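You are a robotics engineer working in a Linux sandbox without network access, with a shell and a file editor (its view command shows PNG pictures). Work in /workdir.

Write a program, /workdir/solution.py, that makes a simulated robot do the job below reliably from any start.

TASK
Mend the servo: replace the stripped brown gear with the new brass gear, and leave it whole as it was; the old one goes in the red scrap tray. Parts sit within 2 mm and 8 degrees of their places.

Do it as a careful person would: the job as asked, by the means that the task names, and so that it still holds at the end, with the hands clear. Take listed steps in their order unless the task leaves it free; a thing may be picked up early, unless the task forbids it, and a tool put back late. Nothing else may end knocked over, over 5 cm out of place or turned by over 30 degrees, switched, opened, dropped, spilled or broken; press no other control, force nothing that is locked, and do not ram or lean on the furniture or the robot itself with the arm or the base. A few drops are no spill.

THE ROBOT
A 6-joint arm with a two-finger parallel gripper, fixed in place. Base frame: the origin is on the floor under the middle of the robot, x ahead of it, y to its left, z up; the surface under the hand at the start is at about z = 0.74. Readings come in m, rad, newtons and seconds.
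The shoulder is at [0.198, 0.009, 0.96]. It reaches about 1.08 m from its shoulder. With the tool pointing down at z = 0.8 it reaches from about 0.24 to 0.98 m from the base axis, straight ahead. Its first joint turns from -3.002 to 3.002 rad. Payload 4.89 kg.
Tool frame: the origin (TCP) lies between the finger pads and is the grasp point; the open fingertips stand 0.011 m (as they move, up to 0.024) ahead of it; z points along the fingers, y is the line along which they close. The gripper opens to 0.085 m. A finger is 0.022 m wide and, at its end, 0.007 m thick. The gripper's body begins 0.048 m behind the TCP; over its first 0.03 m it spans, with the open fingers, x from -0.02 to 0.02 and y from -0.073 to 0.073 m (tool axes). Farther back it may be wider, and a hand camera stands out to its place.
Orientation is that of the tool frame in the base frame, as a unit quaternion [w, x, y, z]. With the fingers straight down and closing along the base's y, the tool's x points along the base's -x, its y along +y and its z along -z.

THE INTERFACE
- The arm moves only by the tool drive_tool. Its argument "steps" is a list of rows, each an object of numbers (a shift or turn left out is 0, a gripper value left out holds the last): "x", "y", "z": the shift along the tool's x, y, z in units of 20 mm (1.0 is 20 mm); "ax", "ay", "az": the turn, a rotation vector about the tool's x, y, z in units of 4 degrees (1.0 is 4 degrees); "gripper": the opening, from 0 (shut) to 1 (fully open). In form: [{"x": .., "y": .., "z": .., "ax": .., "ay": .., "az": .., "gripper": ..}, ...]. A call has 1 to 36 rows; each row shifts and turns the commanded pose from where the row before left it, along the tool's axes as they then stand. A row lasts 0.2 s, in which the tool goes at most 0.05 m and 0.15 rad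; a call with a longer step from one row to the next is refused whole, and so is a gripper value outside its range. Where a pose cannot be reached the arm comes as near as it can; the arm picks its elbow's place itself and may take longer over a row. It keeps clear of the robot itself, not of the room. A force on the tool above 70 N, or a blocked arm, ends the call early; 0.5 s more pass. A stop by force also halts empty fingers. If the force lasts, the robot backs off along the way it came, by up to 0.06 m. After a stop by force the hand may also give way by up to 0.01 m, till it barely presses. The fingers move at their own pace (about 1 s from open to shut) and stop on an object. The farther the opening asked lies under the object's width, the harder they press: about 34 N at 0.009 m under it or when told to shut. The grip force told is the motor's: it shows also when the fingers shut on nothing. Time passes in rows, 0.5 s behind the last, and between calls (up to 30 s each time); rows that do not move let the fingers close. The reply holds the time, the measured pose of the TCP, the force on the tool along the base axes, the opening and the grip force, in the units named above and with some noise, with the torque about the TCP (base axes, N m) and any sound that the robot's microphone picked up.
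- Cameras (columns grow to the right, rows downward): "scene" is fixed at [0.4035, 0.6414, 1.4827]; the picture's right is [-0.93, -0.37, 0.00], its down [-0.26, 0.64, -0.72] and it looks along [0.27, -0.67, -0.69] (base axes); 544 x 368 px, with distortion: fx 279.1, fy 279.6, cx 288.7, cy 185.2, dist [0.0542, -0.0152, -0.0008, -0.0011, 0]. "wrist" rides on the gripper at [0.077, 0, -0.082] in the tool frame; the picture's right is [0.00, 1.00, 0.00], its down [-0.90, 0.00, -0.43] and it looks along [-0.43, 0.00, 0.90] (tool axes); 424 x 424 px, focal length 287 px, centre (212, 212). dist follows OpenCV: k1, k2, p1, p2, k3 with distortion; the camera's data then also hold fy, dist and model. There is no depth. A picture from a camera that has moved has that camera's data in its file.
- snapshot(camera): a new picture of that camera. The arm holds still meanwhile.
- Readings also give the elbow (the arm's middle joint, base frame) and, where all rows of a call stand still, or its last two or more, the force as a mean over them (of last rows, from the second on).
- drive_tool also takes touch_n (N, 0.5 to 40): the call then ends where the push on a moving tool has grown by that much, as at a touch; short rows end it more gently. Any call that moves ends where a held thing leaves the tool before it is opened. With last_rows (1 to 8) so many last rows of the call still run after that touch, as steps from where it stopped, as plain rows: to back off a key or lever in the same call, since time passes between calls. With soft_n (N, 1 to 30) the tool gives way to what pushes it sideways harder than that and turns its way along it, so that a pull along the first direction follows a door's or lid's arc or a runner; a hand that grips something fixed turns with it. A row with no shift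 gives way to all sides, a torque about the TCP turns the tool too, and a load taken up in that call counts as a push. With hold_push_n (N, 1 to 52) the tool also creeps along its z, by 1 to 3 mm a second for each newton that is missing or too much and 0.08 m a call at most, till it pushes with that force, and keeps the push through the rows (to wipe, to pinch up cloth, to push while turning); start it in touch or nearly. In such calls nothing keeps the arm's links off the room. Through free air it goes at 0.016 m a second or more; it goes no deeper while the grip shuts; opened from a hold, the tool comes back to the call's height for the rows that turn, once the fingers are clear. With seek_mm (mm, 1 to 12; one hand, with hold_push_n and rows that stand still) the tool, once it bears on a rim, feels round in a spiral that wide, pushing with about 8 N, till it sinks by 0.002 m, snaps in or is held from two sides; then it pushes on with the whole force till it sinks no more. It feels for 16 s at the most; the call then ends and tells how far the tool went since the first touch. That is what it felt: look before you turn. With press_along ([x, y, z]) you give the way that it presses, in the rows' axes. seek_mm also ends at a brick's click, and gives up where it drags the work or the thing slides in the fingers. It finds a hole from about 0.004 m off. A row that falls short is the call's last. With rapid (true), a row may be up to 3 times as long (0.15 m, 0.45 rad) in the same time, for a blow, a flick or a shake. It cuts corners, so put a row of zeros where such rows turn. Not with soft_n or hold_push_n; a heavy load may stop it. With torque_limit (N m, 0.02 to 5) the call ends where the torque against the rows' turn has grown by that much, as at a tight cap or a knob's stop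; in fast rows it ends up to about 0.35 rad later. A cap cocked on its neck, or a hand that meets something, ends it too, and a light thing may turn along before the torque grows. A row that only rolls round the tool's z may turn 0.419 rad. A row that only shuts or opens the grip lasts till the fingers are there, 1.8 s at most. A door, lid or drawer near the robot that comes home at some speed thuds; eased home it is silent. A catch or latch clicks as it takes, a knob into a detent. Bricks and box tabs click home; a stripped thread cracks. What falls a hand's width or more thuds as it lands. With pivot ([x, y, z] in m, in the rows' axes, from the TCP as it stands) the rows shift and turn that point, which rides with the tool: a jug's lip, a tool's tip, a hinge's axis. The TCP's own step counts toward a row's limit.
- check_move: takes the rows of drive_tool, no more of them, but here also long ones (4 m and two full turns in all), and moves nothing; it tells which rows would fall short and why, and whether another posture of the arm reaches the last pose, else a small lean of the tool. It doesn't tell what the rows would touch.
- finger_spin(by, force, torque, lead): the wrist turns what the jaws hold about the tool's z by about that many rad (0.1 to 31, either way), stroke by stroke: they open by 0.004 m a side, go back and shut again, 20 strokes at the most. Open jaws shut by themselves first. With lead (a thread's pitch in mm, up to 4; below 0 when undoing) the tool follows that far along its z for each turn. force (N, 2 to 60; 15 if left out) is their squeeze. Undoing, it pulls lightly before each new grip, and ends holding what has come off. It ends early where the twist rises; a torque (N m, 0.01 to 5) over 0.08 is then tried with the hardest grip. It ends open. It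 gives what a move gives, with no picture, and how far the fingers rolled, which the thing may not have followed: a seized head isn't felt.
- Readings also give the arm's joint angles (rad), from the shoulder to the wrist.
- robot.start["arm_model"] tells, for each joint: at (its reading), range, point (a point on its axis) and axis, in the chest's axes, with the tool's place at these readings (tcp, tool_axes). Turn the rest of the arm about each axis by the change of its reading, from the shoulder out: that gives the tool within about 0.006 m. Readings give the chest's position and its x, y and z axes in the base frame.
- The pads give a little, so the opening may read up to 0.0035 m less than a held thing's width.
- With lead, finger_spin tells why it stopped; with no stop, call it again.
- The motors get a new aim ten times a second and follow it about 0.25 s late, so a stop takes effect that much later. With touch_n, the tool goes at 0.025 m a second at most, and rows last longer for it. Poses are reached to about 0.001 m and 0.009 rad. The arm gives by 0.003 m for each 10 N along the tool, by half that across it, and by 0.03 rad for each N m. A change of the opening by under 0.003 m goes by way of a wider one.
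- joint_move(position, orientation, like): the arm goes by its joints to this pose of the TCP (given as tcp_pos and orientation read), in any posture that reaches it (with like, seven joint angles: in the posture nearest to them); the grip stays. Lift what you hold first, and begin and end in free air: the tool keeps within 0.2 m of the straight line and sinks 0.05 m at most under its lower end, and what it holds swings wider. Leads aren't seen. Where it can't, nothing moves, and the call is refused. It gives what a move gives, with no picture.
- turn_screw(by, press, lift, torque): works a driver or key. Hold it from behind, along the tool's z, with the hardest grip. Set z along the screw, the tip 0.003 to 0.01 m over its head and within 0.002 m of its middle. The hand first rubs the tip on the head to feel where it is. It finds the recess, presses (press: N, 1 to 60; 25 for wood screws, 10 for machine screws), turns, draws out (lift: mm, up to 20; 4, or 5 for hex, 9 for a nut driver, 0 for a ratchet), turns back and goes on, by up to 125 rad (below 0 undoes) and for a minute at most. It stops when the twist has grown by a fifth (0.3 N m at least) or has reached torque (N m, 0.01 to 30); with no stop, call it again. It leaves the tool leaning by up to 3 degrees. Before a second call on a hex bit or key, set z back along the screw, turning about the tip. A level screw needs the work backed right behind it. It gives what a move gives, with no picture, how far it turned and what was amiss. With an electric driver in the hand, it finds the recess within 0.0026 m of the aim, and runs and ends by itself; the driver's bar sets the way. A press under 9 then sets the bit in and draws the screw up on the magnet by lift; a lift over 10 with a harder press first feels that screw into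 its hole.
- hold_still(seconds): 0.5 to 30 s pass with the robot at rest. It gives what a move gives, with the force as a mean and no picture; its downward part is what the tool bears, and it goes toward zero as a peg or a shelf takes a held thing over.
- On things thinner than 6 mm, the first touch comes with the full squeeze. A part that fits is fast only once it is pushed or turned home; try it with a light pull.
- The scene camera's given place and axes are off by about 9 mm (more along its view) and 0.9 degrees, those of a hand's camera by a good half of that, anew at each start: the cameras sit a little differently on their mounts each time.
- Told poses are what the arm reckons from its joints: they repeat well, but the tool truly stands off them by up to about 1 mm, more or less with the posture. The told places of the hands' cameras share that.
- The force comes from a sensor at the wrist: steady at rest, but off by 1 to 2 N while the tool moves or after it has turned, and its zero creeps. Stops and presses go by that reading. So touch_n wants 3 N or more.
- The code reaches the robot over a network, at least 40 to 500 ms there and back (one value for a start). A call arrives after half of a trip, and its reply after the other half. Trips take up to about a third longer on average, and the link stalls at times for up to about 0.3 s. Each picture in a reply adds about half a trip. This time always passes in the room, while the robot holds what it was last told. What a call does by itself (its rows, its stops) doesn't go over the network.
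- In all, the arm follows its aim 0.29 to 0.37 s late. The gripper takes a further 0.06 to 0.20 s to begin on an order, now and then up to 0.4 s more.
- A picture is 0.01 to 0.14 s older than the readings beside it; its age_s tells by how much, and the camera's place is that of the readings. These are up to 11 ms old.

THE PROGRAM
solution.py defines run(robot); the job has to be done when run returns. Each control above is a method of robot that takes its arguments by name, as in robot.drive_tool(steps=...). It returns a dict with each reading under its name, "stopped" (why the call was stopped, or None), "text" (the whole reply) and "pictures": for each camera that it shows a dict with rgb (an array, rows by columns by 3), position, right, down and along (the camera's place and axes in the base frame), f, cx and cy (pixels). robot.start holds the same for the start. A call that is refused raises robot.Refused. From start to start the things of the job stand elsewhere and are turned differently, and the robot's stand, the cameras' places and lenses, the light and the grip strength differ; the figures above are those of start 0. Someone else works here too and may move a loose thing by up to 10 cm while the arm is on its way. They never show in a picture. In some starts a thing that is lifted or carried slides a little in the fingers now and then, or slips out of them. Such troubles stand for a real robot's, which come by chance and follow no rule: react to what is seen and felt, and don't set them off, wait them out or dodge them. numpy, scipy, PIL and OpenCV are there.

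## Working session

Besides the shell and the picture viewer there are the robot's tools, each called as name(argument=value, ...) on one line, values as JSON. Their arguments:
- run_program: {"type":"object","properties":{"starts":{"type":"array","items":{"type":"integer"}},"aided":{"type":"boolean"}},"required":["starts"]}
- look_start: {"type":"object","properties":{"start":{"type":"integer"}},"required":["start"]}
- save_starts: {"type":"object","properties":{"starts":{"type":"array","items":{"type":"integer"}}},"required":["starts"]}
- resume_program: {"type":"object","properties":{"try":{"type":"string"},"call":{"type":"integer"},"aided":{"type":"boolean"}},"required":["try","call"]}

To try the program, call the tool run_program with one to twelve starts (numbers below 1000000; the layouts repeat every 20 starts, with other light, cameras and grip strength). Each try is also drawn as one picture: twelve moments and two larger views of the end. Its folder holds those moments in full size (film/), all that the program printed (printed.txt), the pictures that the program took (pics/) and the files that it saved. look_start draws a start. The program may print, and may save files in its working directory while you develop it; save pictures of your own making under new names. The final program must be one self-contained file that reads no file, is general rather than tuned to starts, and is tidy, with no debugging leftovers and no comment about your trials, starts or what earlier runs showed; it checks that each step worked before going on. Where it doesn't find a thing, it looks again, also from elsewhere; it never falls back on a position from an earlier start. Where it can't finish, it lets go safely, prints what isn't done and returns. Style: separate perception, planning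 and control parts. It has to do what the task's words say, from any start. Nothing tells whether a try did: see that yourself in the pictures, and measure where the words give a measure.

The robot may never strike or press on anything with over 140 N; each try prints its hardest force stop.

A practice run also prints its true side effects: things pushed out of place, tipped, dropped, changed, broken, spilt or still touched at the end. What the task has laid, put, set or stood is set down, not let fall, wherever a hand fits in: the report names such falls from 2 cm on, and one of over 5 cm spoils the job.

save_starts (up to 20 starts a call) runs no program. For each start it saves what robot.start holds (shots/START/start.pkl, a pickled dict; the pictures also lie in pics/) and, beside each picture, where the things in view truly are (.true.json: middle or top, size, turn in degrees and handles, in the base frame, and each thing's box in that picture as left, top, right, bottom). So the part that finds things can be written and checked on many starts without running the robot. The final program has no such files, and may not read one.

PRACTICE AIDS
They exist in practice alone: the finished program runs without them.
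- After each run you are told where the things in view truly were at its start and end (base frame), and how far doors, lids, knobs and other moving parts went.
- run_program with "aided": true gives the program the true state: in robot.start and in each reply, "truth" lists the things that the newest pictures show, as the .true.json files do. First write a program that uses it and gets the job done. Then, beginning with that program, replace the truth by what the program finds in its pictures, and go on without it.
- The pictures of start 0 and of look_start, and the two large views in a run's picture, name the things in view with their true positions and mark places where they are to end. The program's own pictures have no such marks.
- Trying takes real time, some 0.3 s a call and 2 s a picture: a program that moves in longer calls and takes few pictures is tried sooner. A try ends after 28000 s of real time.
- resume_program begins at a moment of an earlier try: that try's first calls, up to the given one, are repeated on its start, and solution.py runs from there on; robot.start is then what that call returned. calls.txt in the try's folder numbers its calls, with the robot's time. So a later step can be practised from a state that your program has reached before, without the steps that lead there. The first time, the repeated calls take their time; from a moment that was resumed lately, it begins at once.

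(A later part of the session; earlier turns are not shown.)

View /workdir/dev/m_scene0.png

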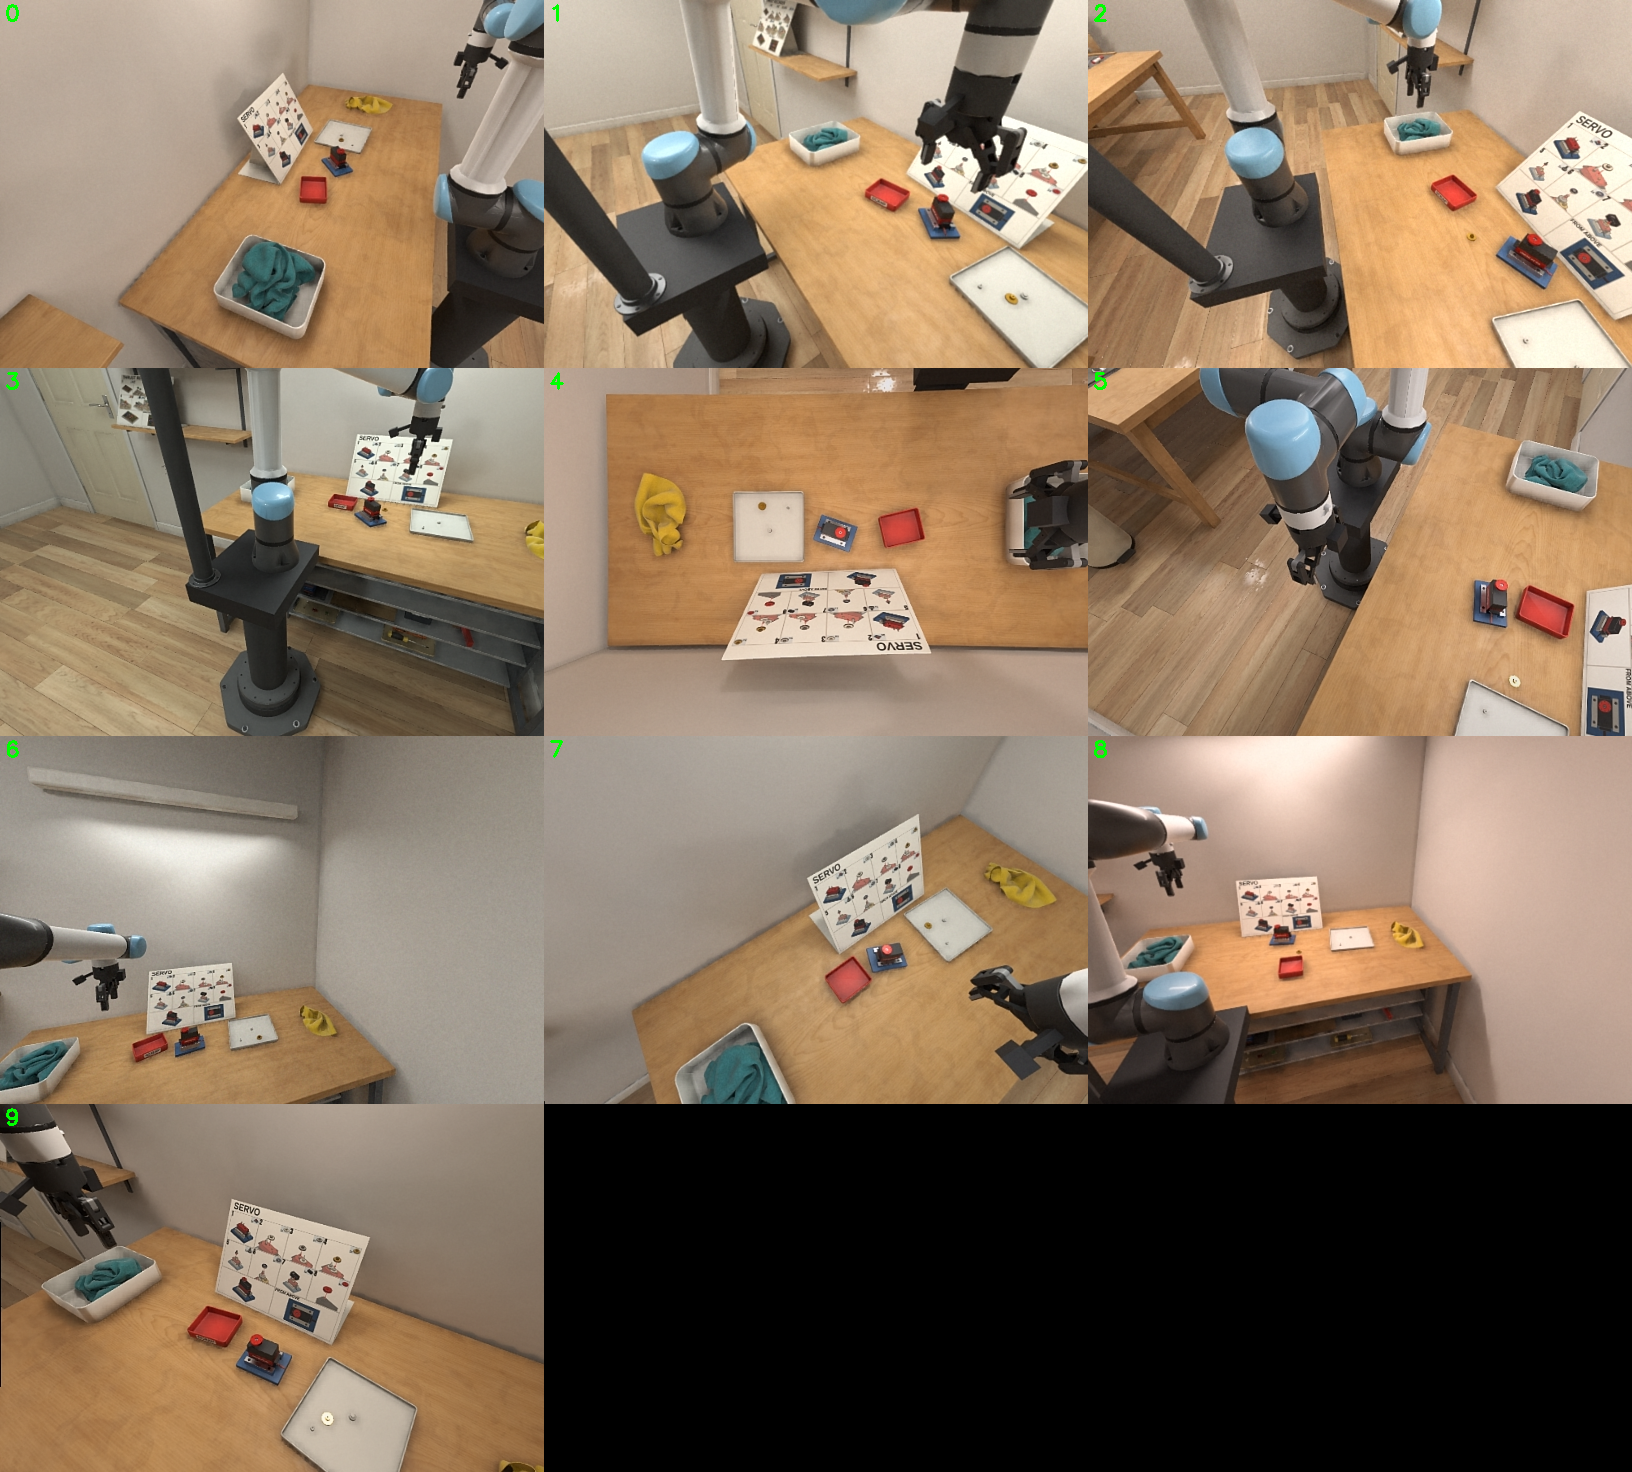

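View /workdir/dev/m_wrist0.png

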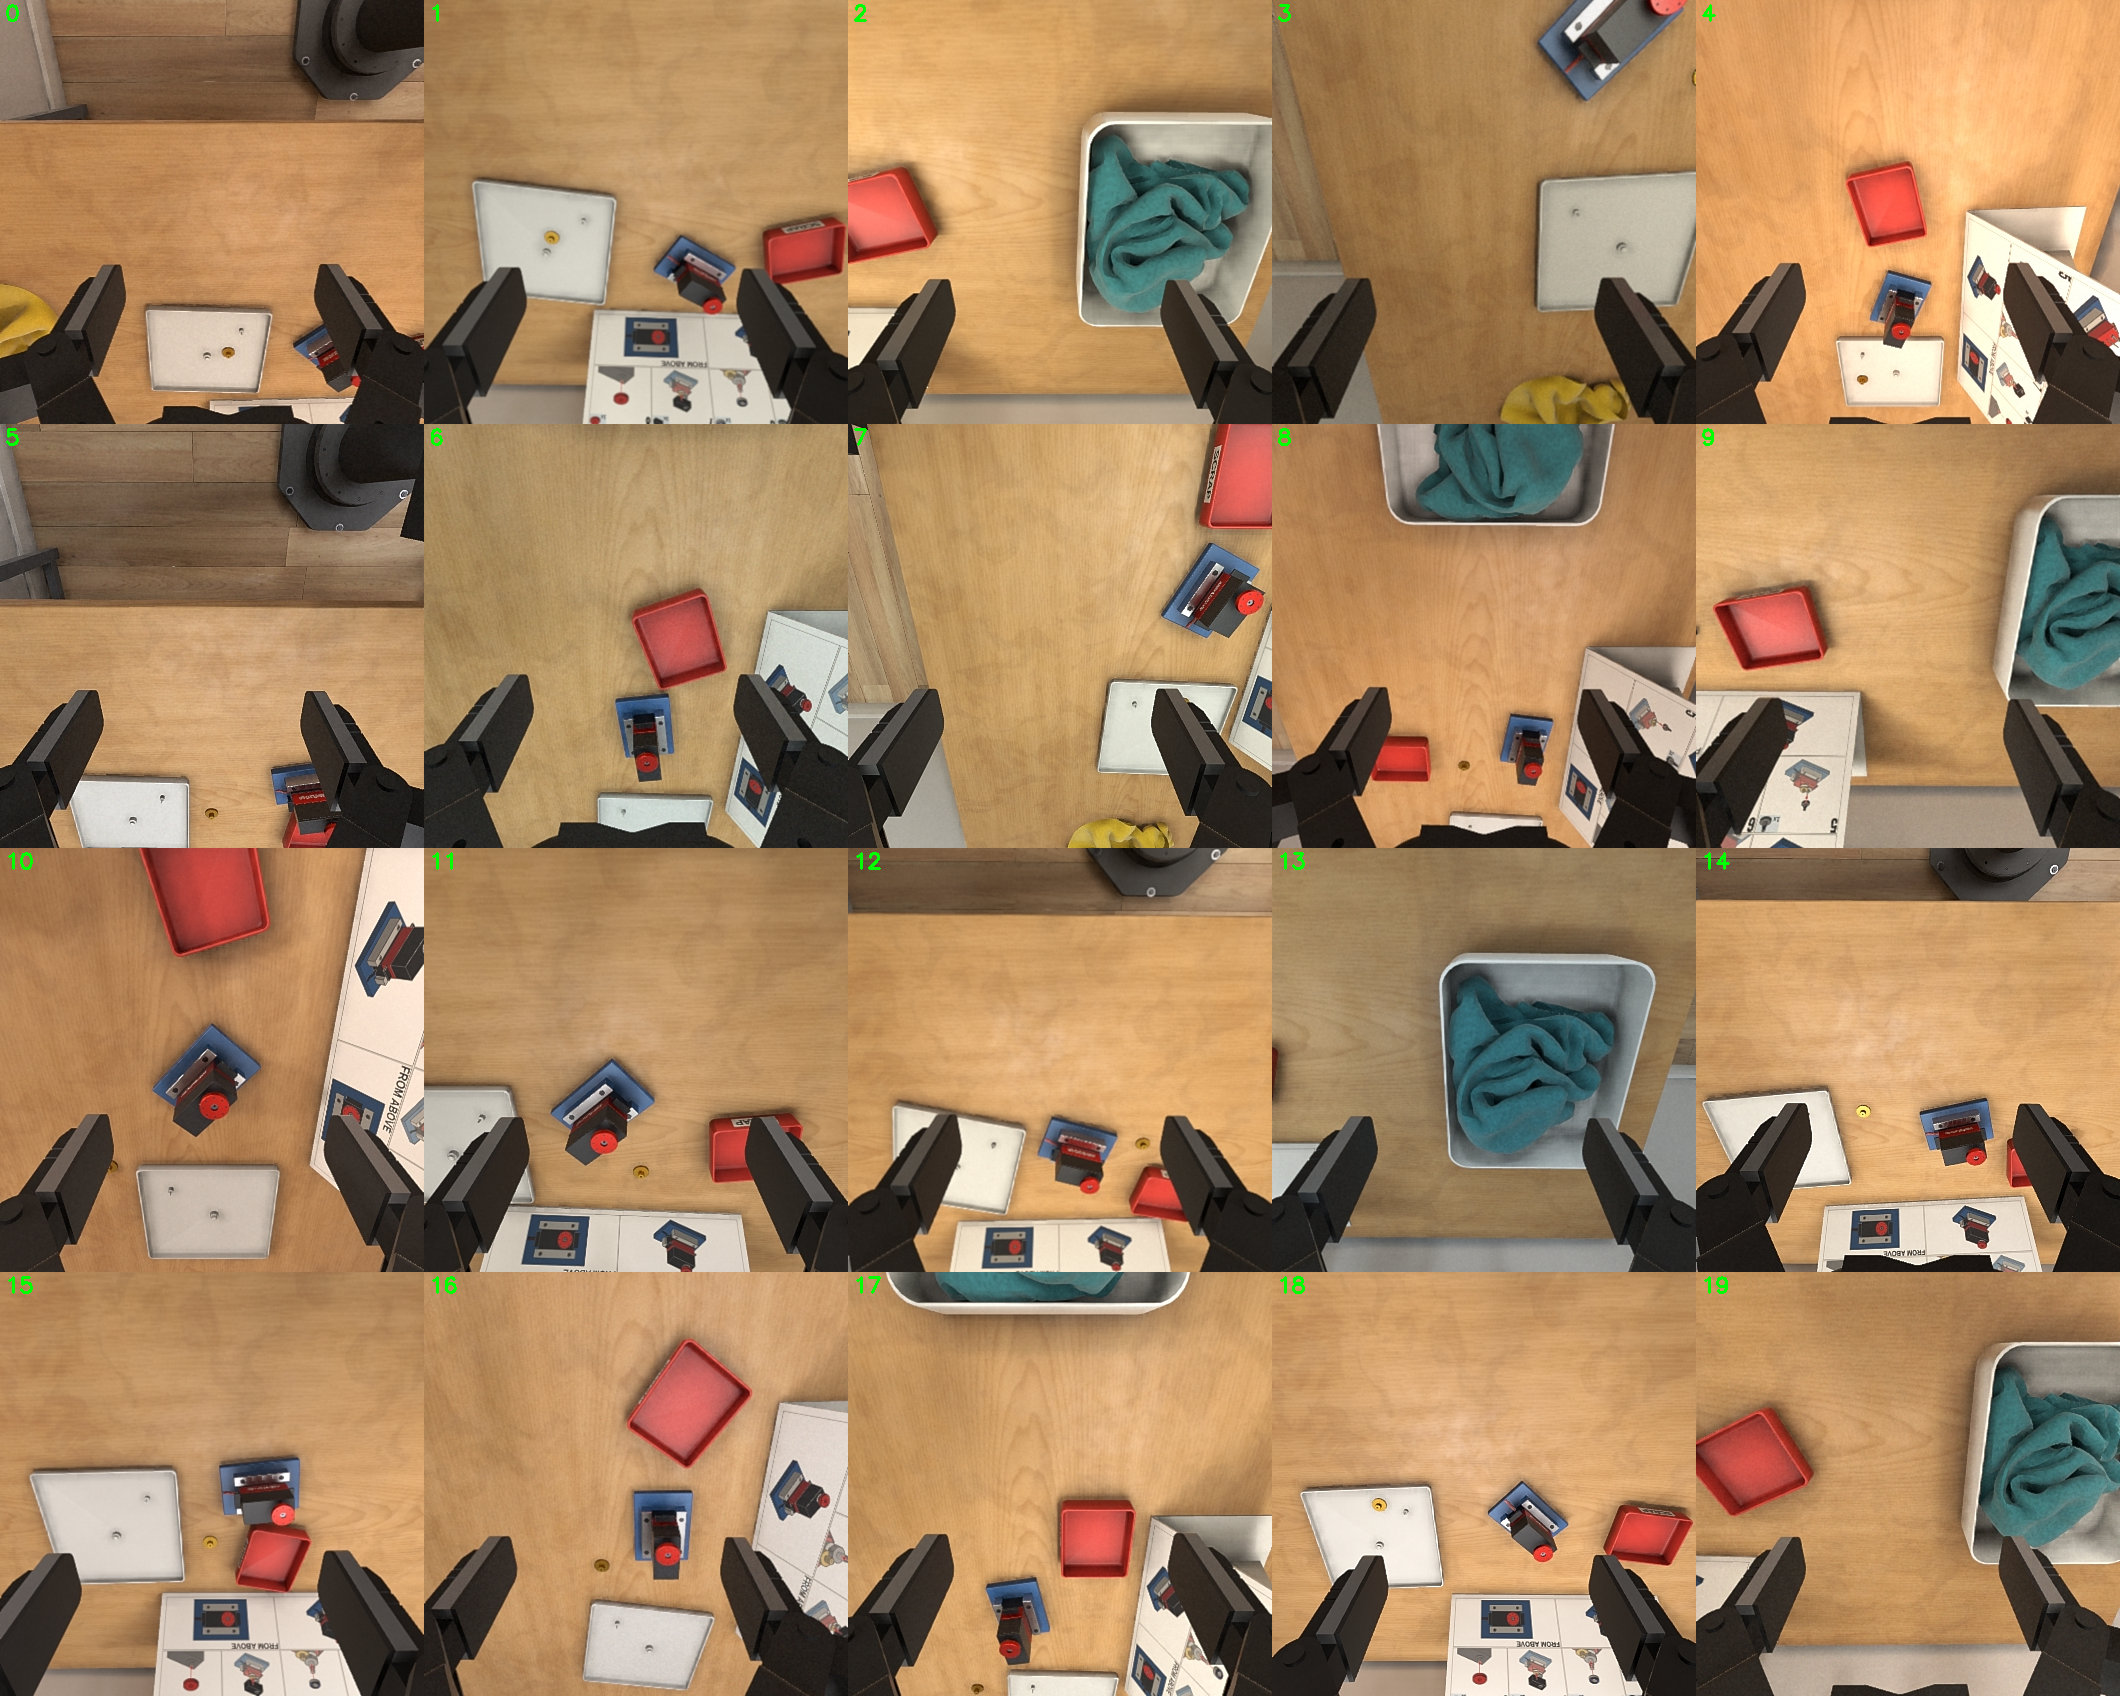

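```bash
cd /workdir; cat > dev/base.py <<'E'
import numpy as np, cv2, pickle
from scipy.spatial.transform import Rotation as Rot
def quat_R(q): return Rot.from_quat([q[1],q[2],q[3],q[0]]).as_matrix()
def R_quat(R):
    q=Rot.from_matrix(R).as_quat(); return [q[3],q[0],q[1],q[2]]
def down(yaw):
    # tool x points along yaw
    c,s=np.cos(yaw),np.sin(yaw)
    return np.array([[c,s,0],[s,-c,0],[0,0,-1.]])
class Arm:
    def __init__(s,robot):
        s.r=robot; s.last=robot.start; s.n=0; s.log=[]
        s.sync()
        s.truth={}
        s.note(robot.start)
    def note(s,o):
        for t in o.get('truth',[]) if isinstance(o.get('truth',[]),list) else o['truth'].get('things',[]): s.truth[t['name']]=t
    def sync(s):
        s.p=np.array(s.last['tcp_pos']); s.R=quat_R(s.last['orientation'])
    def drive(s,rows,**k):
        o=s.r.drive_tool(steps=rows,**k); s.last=o; s.sync(); s.note(o)
        return o
    def rows(s,p,R=None,g=None,step=0.04,turn=0.13,p0=None,R0=None):
        p0=s.p if p0 is None else p0; R0=s.R if R0 is None else R0
        R=R0 if R is None else R
        rv=Rot.from_matrix(R0.T@R).as_rotvec(); d=np.array(p)-p0
        n=max(1,int(np.ceil(max(np.linalg.norm(d)/step,np.linalg.norm(rv)/turn))))
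        out=[];Rc=R0
        for i in range(n):
            t=Rc.T@d/n/0.02; a=np.degrees(rv)/n/4
            r=dict(x=t[0],y=t[1],z=t[2],ax=a[0],ay=a[1],az=a[2]); r={k:float(v) for k,v in r.items()}
            if g is not None: r['gripper']=float(np.clip(g/0.085,0,1))
            out.append(r); Rc=Rc@Rot.from_rotvec(rv/n).as_matrix()
        return out
    def go(s,p,R=None,g=None,step=0.04,turn=0.13,still=0,**k):
        rows=s.rows(p,R,g,step,turn)+[{}]*still
        while rows:
            o=s.drive(rows[:36],**k); rows=rows[36:]
            if o['stopped']: print('STOPPED',o['stopped']); break
        return o
    def snap(s,tag=''):
        o=s.r.snapshot(camera='wrist'); s.note(o)
        pic=dict(o['pictures']['wrist']); pic['tcp']=o.get('tcp_pos',s.last['tcp_pos']); pic['q']=o.get('orientation',s.last['orientation']); pic['tag']=tag; pic['truth']=o.get('truth'); pic['gap']=s.last['finger_gap']
        pickle.dump(pic,open(f'p{s.n:02d}_{tag}.pkl','wb')); s.n+=1
        return pic
    def say(s,tag=''):
        o=s.last
        print(tag,'t',o['clock'],'p',o['tcp_pos'],'F',o['ft_force'],'T',o['wrist_torque'],'gap',o['finger_gap'],'gf',o['grasp_force'],'stop',o['stopped'],{k:v for k,v in o.items() if k not in('clock','tcp_pos','ft_force','wrist_torque','finger_gap','grasp_force','stopped','text','pictures','truth','orientation','joint angles','elbow','chest position','chest axes','arm_model')})
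CAMP=np.array([0.077,0,-0.082]); a_=np.radians(25.4)
CAMR=np.array([[0,1,0],[-np.cos(a_),0,-np.sin(a_)],[-np.sin(a_),0,np.cos(a_)]]).T
def cam_pose(pos,target,right):
    al=np.array(target,float)-pos; al/=np.linalg.norm(al); r=np.array(right,float); r-=al*(r@al); r/=np.linalg.norm(r); d=np.cross(al,r)
    R=np.array([r,d,al]).T@CAMR.T
    return np.array(pos)-R@CAMP,R
E
cat dev/base.py > solution.py; cat >> solution.py <<'E'
def run(robot):
    A=Arm(robot)
    print(robot.start.get('truth'))
    o=A.go(A.p+[0,0,0.05]); print(o['text']); print(o.keys(), o['pictures'].keys())
    o=A.go([0.3,0.5,1.08],down(-np.pi/2)); A.say()
    o=robot.snapshot(camera='wrist'); print(o['text'],o.keys())
    n=np.array([0,-0.8,0.6])
    c=np.array([0.313,0.81,0.873])
    p,R=cam_pose(c+n*0.33,c,[-1,0,0]); A.go(p,R); A.say(); print(p); A.snap('leaf')
    up=np.array([0,0.57,0.82])
    for dz in (0.075,-0.02):
        for dx in (-0.15,-0.05,0.05,0.15):
            t=c+up*dz+[dx,0,0]
            p,R=cam_pose(t+n*0.19,t,[-1,0,0]); A.go(p,R); A.say(); print(p); A.snap('leaf')
    A.go([0.3,0.55,1.0],down(-np.pi/2))
    c=np.array([0.289, 0.577,0.81])
    A.go(c+[0,0,0.06],down(-np.pi/2)); A.snap('servo')
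    p,R=cam_pose(c+[0,0,0.17],c,[-1,0,0]); A.go(p,R); A.snap('servo')
    p,R=cam_pose(c+[0,-0.15,0.07],c,[-1,0,0]); A.go(p+[0,0,0.02],R); A.snap('servo')
    print(A.truth)
E
```

```text
(no output)
```

run_program(starts=[16], aided=true)

```text
start 16: the program ran to its end; ended at 43 s after 28 calls; force stops 0; side effects: none; picture: runs/003_start16/film.png
truly, at the start (base frame, m): servo in its vice middle [0.289, 0.577, 0.779], turned 1.0 degrees; new brass gear middle [0.369, 0.482, 0.746], turned -108.0 degrees; black gear cover middle [0.289, 0.577, 0.808], turned 1.0 degrees; red servo wheel middle [0.273, 0.577, 0.829], turned 1.0 degrees; scrap tray top [0.11, 0.599, 0.744], turned -35.0 degrees; red scrap tray middle [0.11, 0.599, 0.755], turned -35.0 degrees; servo leaflet middle [0.313, 0.817, 0.873], turned 1.0 degrees; teal junior t-shirt middle [-0.249, 0.566, 0.778], its own corners (two of the hem, then the upper outer ends) [[-0.226, 0.559, 0.773], [-0.247, 0.592, 0.746], [-0.273, 0.507, 0.745], [-0.309, 0.662, 0.745]], the middle of its top edge [-0.318, 0.581, 0.746], 17% lying open
truly, at the end (base frame, m): servo in its vice middle [0.289, 0.577, 0.779], turned 1.0 degrees; black gear cover middle [0.289, 0.577, 0.808], turned 1.0 degrees; red servo wheel middle [0.273, 0.577, 0.829], turned 1.0 degrees; scrap tray top [0.11, 0.599, 0.744], turned -35.0 degrees; red scrap tray middle [0.11, 0.599, 0.755], turned -35.0 degrees; servo leaflet middle [0.313, 0.817, 0.873], turned 1.0 degrees; white servo tray middle [0.567, 0.555, 0.749], turned -8.0 degrees
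ts allow a turn about the tool's z of": [3.316, -2.618]}
[0.163      0.75291168 0.93384641]
 t 26.5 p [0.2622, 0.7538, 0.9343] F [-2.6, -0.1, -1.7] T [0.12, -0.37, -0.26] gap 0.0852 gf 0.0 stop None {"joints allow a turn about the tool's z of": [3.491, -2.443]}
[0.263      0.75291168 0.93384641]
 t 28.7 p [0.3637, 0.7524, 0.9332] F [-2.1, -0.3, -2.0] T [0.14, -0.31, -0.25] gap 0.0852 gf 0.0 stop None {"joints allow a turn about the tool's z of": [3.491, -2.443]}
[0.363      0.75291168 0.93384641]
 t 30.9 p [0.4626, 0.753, 0.9338] F [-2.6, -0.2, -2.2] T [0.15, -0.34, -0.28] gap 0.0852 gf 0.2 stop None {"joints allow a turn about the tool's z of": [3.665, -2.269]}
[0.463      0.75291168 0.93384641]
{'servo in its vice': {'name': 'servo in its vice', 'centre': [0.289, 0.577, 0.779], 'size': [0.12, 0.084, 0.078], 'yaw': 1.0, 'tilt': 0, 'foot_top_z': [0.74, 0.818]}, 'new brass gear': {'name': 'new brass gear', 'centre': [0.369, 0.482, 0.746], 'size': [0.023, 0.022, 0.012], 'yaw': -108.0, 'tilt': 0, 'foot_top_z': [0.74, 0.752]}, 'black gear cover': {'name': 'black gear cover', 'centre': [0.289, 0.577, 0.808], 'size': [0.068, 0.034, 0.028], 'yaw': 1.0, 'tilt': 0, 'foot_top_z': [0.794, 0.822]}, 'red servo wheel': {'name': 'red servo wheel', 'centre': [0.273, 0.577, 0.829], 'size': [0.03, 0.03, 0.01], 'yaw': 1.0, 'tilt': 0, 'foot_top_z': [0.824, 0.834]}, 'scrap tray': {'name': 'scrap tray', 'top': [0.11, 0.599, 0.744], 'size': [0.114, 0.094], 'yaw': -35.0}, 'red scrap tray': {'name': 'red scrap tray', 'centre': [0.11, 0.599, 0.755], 'size': [0.12, 0.1, 0.03], 'yaw': -35.0, 'tilt': 0, 'foot_top_z': [0.74, 0.77]}, 'servo leaflet': {'name': 'servo leaflet', 'centre': [0.313, 0.817, 0.873], 'size': [0.42, 0.193, 0.265], 'yaw': 1.0, 'tilt': 0, 'foot_top_z': [0.74, 1.005]}, 'teal junior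 t-shirt': {'name': 'teal junior t-shirt', 'centre': [-0.249, 0.566, 0.778], 'corners': [[-0.173, 0.466, 0.749], [-0.177, 0.628, 0.751], [-0.309, 0.662, 0.745], [-0.35, 0.512, 0.762]], 'top_z': 0.852, 'own_corners': [[-0.226, 0.559, 0.773], [-0.247, 0.592, 0.746], [-0.273, 0.507, 0.745], [-0.309, 0.662, 0.745]], 'lies_open': 0.17, 'neck': [-0.318, 0.581, 0.746]}, 'white servo tray': {'name': 'white servo tray', 'centre': [0.567, 0.555, 0.749], 'size': [0.22, 0.22, 0.018], 'yaw': -8.0, 'tilt': 0, 'foot_top_z': [0.74, 0.758]}, 'grey output gear': {'name': 'grey output gear', 'centre': [0.273, 0.577, 0.819], 'size': [0.023, 0.022, 0.024], 'yaw': 1.0, 'tilt': 0, 'foot_top_z': [0.807, 0.831]}}
```

```bash
cd /workdir; ls runs/003_start16 runs/003_start16/pics; cut -c1-400 runs/003_start16/printed.txt | sed -n 2,45p; cat runs/003_start16/calls.txt | cut -c1-150 | head; cat > dev/show.py <<'E'
import sys,glob,pickle,cv2,numpy as np
# show.py glob cols scale [crop x0 y0 x1 y1]
fs=sorted(f for g in sys.argv[1].split(',') for f in glob.glob(g)); c=int(sys.argv[2]); sc=float(sys.argv[3])
ims=[]
for f in fs:
    im=pickle.load(open(f,'rb'))['rgb'][...,::-1].copy() if f.endswith('pkl') else cv2.imread(f)
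    if len(sys.argv)>4:
        x0,y0,x1,y1=map(int,sys.argv[4:8]); im=im[y0:y1,x0:x1]
    im=cv2.resize(im,None,fx=sc,fy=sc,interpolation=cv2.INTER_CUBIC if sc>1 else cv2.INTER_AREA)
    cv2.putText(im,f.split('/')[1][:3]+' '+f.split('/')[-1][:-4],(3,14),0,0.5,(0,255,0),1); ims.append(im)
while len(ims)%c: ims.append(ims[0]*0)
cv2.imwrite('dev/v.png',np.vstack([np.hstack(ims[j:j+c]) for j in range(0,len(ims),c)]))
E
python3 dev/show.py 'runs/003_start16/p0[1-8]*.pkl' 4 1.15
```

```text
runs/003_start16:
calls.txt
film
film.png
p00_leaf.pkl
p01_leaf.pkl
p02_leaf.pkl
p03_leaf.pkl
p04_leaf.pkl
p05_leaf.pkl
p06_leaf.pkl
p07_leaf.pkl
p08_leaf.pkl
p09_servo.pkl
p10_servo.pkl
p11_servo.pkl
pics
printed.txt
solution.py

runs/003_start16/pics:
000_scene.json
000_scene.png
000_wrist.json
000_wrist.png
003_wrist.json
003_wrist.png
006_wrist.json
006_wrist.png
009_wrist.json
009_wrist.png
011_wrist.json
011_wrist.png
014_wrist.json
014_wrist.png
016_wrist.json
016_wrist.png
019_wrist.json
019_wrist.png
021_wrist.json
021_wrist.png
024_wrist.json
024_wrist.png
026_wrist.json
026_wrist.png
030_wrist.json
030_wrist.png
032_wrist.json
032_wrist.png
035_wrist.json
035_wrist.png
clock: 1.2
tcp_pos: [0.1204, 0.5298, 1.0793]
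orientation: [0.0, 0.0, 1.0, 0.001]
ft_force: [-0.3, -0.3, -0.1]
wrist_torque: [0.04, -0.03, 0.0]
finger_gap: 0.0852
grasp_force: 0.0
joint angles: [1.203, 0.068, 0.0, 1.663, 1.733, 1.571, 1.204]
elbow: [0.064, 0.03, 1.3839]
joints allow a turn about the tool's z of: [1.745, -4.189]
chest position: [-0.0001, 0.0001, 0.9601]
chest axes: [[1.0, 0.0, 0.0], [0.0, 1.0, 0.0], [0.0, 0.0, 1.0]]
dict_keys(['stopped', 'text', 'clock', 'tcp_pos', 'orientation', 'ft_force', 'wrist_torque', 'finger_gap', 'grasp_force', 'joint angles', 'elbow', "joints allow a turn about the tool's z of", 'chest position', 'chest axes', 'truth', 'pictures']) dict_keys([])
 t 5.0 p [0.3002, 0.5003, 1.0805] F [-1.5, -0.2, -2.3] T [0.0, -0.24, -0.12] gap 0.0852 gf 0.0 stop None {"joints allow a turn about the tool's z of": [3.665, -2.269]}
taken dict_keys(['stopped', 'text', 'taken', 'truth', 'pictures'])
 t 7.5 p [0.313, 0.652, 1.0341] F [-2.2, 0.3, -2.0] T [0.09, -0.31, -0.24] gap 0.0852 gf 0.1 stop None {"joints allow a turn about the tool's z of": [3.665, -2.443]}
[0.313      0.65231168 1.03424641]
 t 11.2 p [0.1633, 0.8072, 1.0133] F [-2.3, -0.1, -2.4] T [0.16, -0.32, -0.24] gap 0.0852 gf 0.1 stop None {"joints allow a turn about the tool's z of": [3.316, -2.618]}
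[0.163      0.80706168 1.01174641]
 t 14.4 p [0.2615, 0.8074, 1.0115] F [-2.0, -0.3, -2.0] T [0.15, -0.27, -0.23] gap 0.0852 gf 0.1 stop None {"joints allow a turn about the tool's z of": [3.491, -2.618]}
[0.263      0.80706168 1.01174641]
 t 16.6 p [0.3636, 0.8072, 1.0117] F [-1.7, -0.2, -2.0] T [0.13, -0.24, -0.22] gap 0.0852 gf 0.1 stop None {"joints allow a turn about the tool's z of": [3.491, -2.443]}
[0.363      0.80706168 1.01174641]
 t 19.1 p [0.4625, 0.8067, 1.0125] F [-1.8, -0.4, -1.5] T [0.14, -0.27, -0.22] gap 0.0852 gf 0.1 stop None {"joints allow a turn about the tool's z of": [3.665, -2.269]}
[0.463      0.80706168 1.01174641]
 t 23.2 p [0.1647, 0.7523, 0.9326] F [-2.1, 0.1, -2.0] T [0.11, -0.29, -0.24] gap 0.0852 gf 0.0 stop None {"joints allow a turn about the tool's z of": [3.316, -2.618]}
[0.163      0.75291168 0.93384641]
 t 26.5 p [0.2622, 0.7538, 0.9343] F [-2.6, -0.1, -1.7] T [0.12, -0.37, -0.26] gap 0.0852 gf 0.0 stop None {"joints allow a turn about the tool's z of": [3.491, -2.443]}
[0.263      0.75291168 0.93384641]
 t 28.7 p [0.3637, 0.7524, 0.9332] F [-2.1, -0.3, -2.0] T [0.14, -0.31, -0.25] gap 0.0852 gf 0.0 stop None {"joints allow a turn about the tool's z of": [3.491, -2.443]}
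[0.363      0.75291168 0.93384641]
 t 30.9 p [0.4626, 0.753, 0.9338] F [-2.6, -0.2, -2.2] T [0.15, -0.34, -0.28] gap 0.0852 gf 0.2 stop None {"joints allow a turn about the tool's z of": [3.665, -2.269]}
[0.463      0.75291168 0.93384641]
{'servo in its vice': {'name': 'servo in its vice', 'centre': [0.289, 0.577, 0.779], 'size': [0.12, 0.084, 0.078], 'yaw': 1.0, 'tilt': 0, 'foot_top_z': [0.74, 0.818]}, 'new brass gear': {'name': 'new brass gear', 'centre': [0.369, 0.482, 0.746], 'size': [0.023, 0.022, 0.012], 'yaw': -108.0, 'tilt': 0, 'foot_top_z': [0.74, 0.752]}, 'black gear cover': {'name': 'black gear cover', 'centre': [0.289, 
1 1.2 s drive_tool
2 5.0 s drive_tool
3 5.4 s snapshot
4 7.5 s drive_tool
5 7.9 s snapshot
6 11.2 s drive_tool
7 11.7 s snapshot
8 14.4 s drive_tool
9 14.8 s snapshot
10 16.6 s drive_tool
```

View /workdir/dev/v.png

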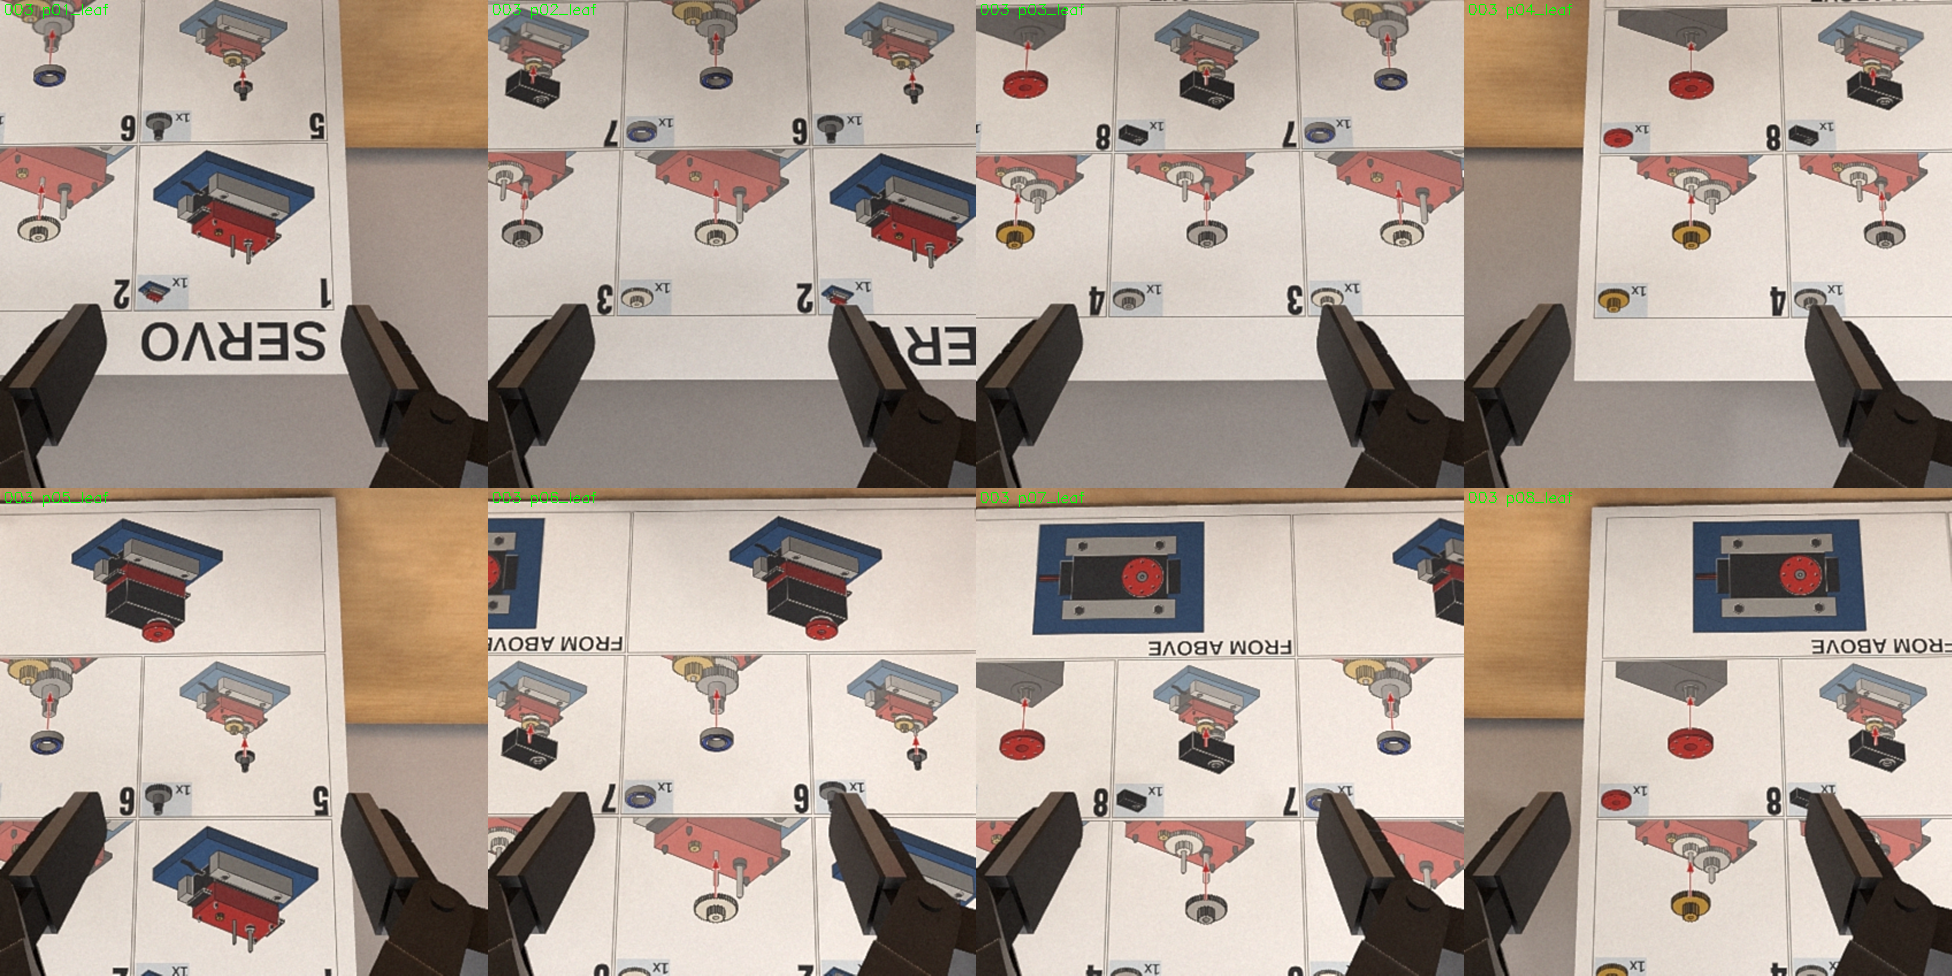

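```bash
cd /workdir; python3 - <<'E'
import pickle,cv2,numpy as np
def c(n,x,y,r=70):
    im=pickle.load(open(f'runs/003_start16/p{n:02d}_leaf.pkl','rb'))['rgb'][...,::-1]
    return cv2.resize(im[y-r:y+r,x-r:x+r][::-1,::-1],None,fx=3.5,fy=3.5,interpolation=cv2.INTER_CUBIC)
cv2.imwrite('dev/v2.png',np.vstack([np.hstack([c(1,203,185),c(2,198,185),c(3,200,185),c(4,198,185)]),np.hstack([c(5,205,210),c(6,198,205),c(7,200,210),c(8,198,205)])]))
E
python3 dev/show.py 'runs/003_start16/p*servo.pkl' 3 1.5
```

```text
(no output)
```

View /workdir/dev/v2.png

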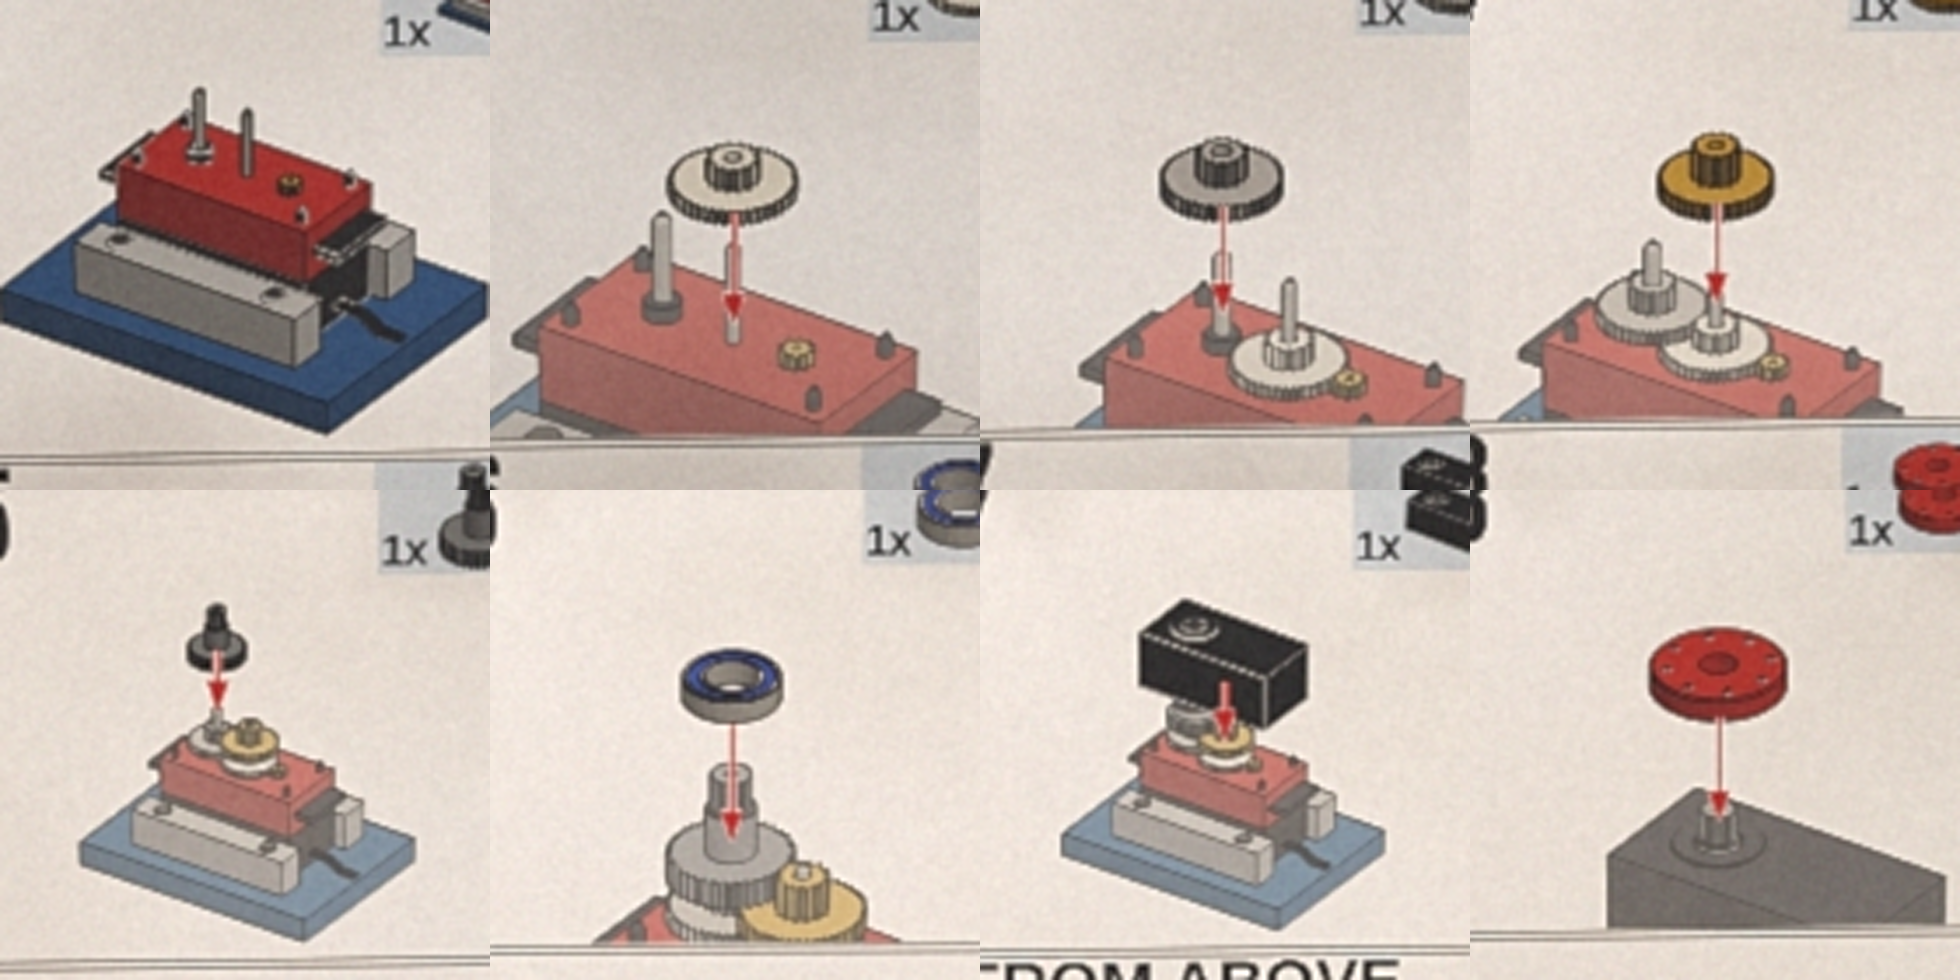

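View /workdir/dev/v.png

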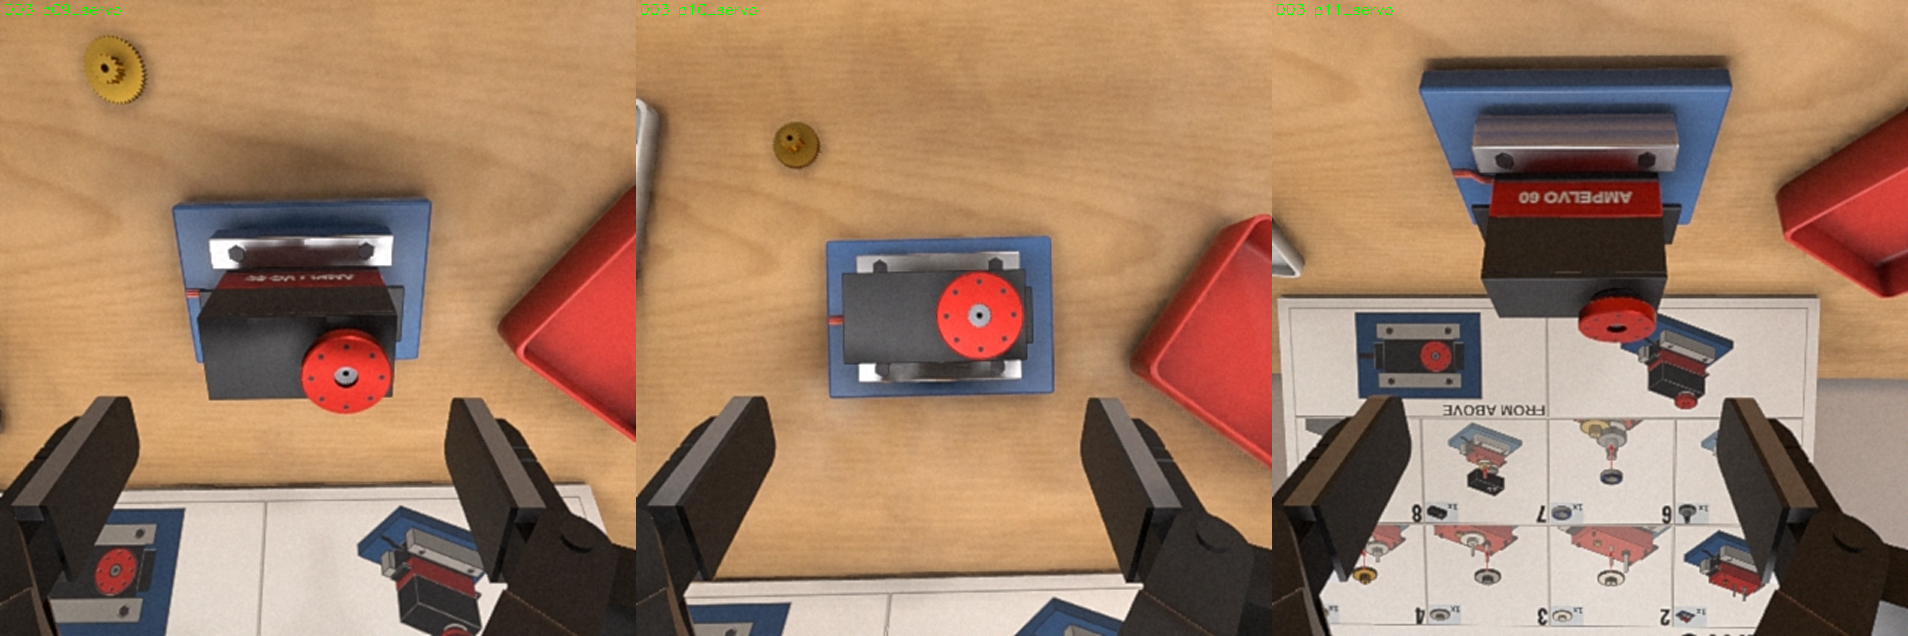

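```bash
cd /workdir; sed -i "s/'chest axes','arm_model')/'chest axes','arm_model',\"joints allow a turn about the tool's z of\")/" dev/base.py; cat dev/base.py > solution.py; cat >> solution.py <<'E'
def run(robot):
    A=Arm(robot)
    R=down(np.radians(181))
    A.go([0.25,0.42,0.9],R); A.say('a')
    for i in range(4): A.drive([{}]); A.say('zero'); print(A.last['orientation'])
    for i in range(3):
        A.drive([dict(x=1.0)]); A.say('+'); A.drive([dict(x=-1.0)]); A.say('-')
    for i in range(5):
        A.drive([dict(x=0.01)]); A.say('+.2')
    for g in (0.085,0.06,0.045,0.034,0.022,0.01,0.0):
        A.go([0.25,0.42,0.772],R,g=g,still=4)
        A.drive([dict(z=0.05)]*30,touch_n=4); A.say(f'touch {g}')
        if g==0.085: print(A.last['text'])
        A.drive([{}]*3); A.say('  rest')
        A.drive([dict(z=0.05),{},{},{}]); A.say('  +1')
    A.go([0.25,0.42,0.9],R,g=0.085)
    A.go([0.567,0.555,0.9],R); A.snap('tray')
    A.go([0.567,0.555,0.81],R); A.snap('tray')
    A.go([0.52,0.5,0.80],R); A.snap('tray')
    A.go([0.369,0.482,0.80],R); A.go([0.369,0.482,0.765],R);A.snap('tray')
E
```

```text
(no output)
```

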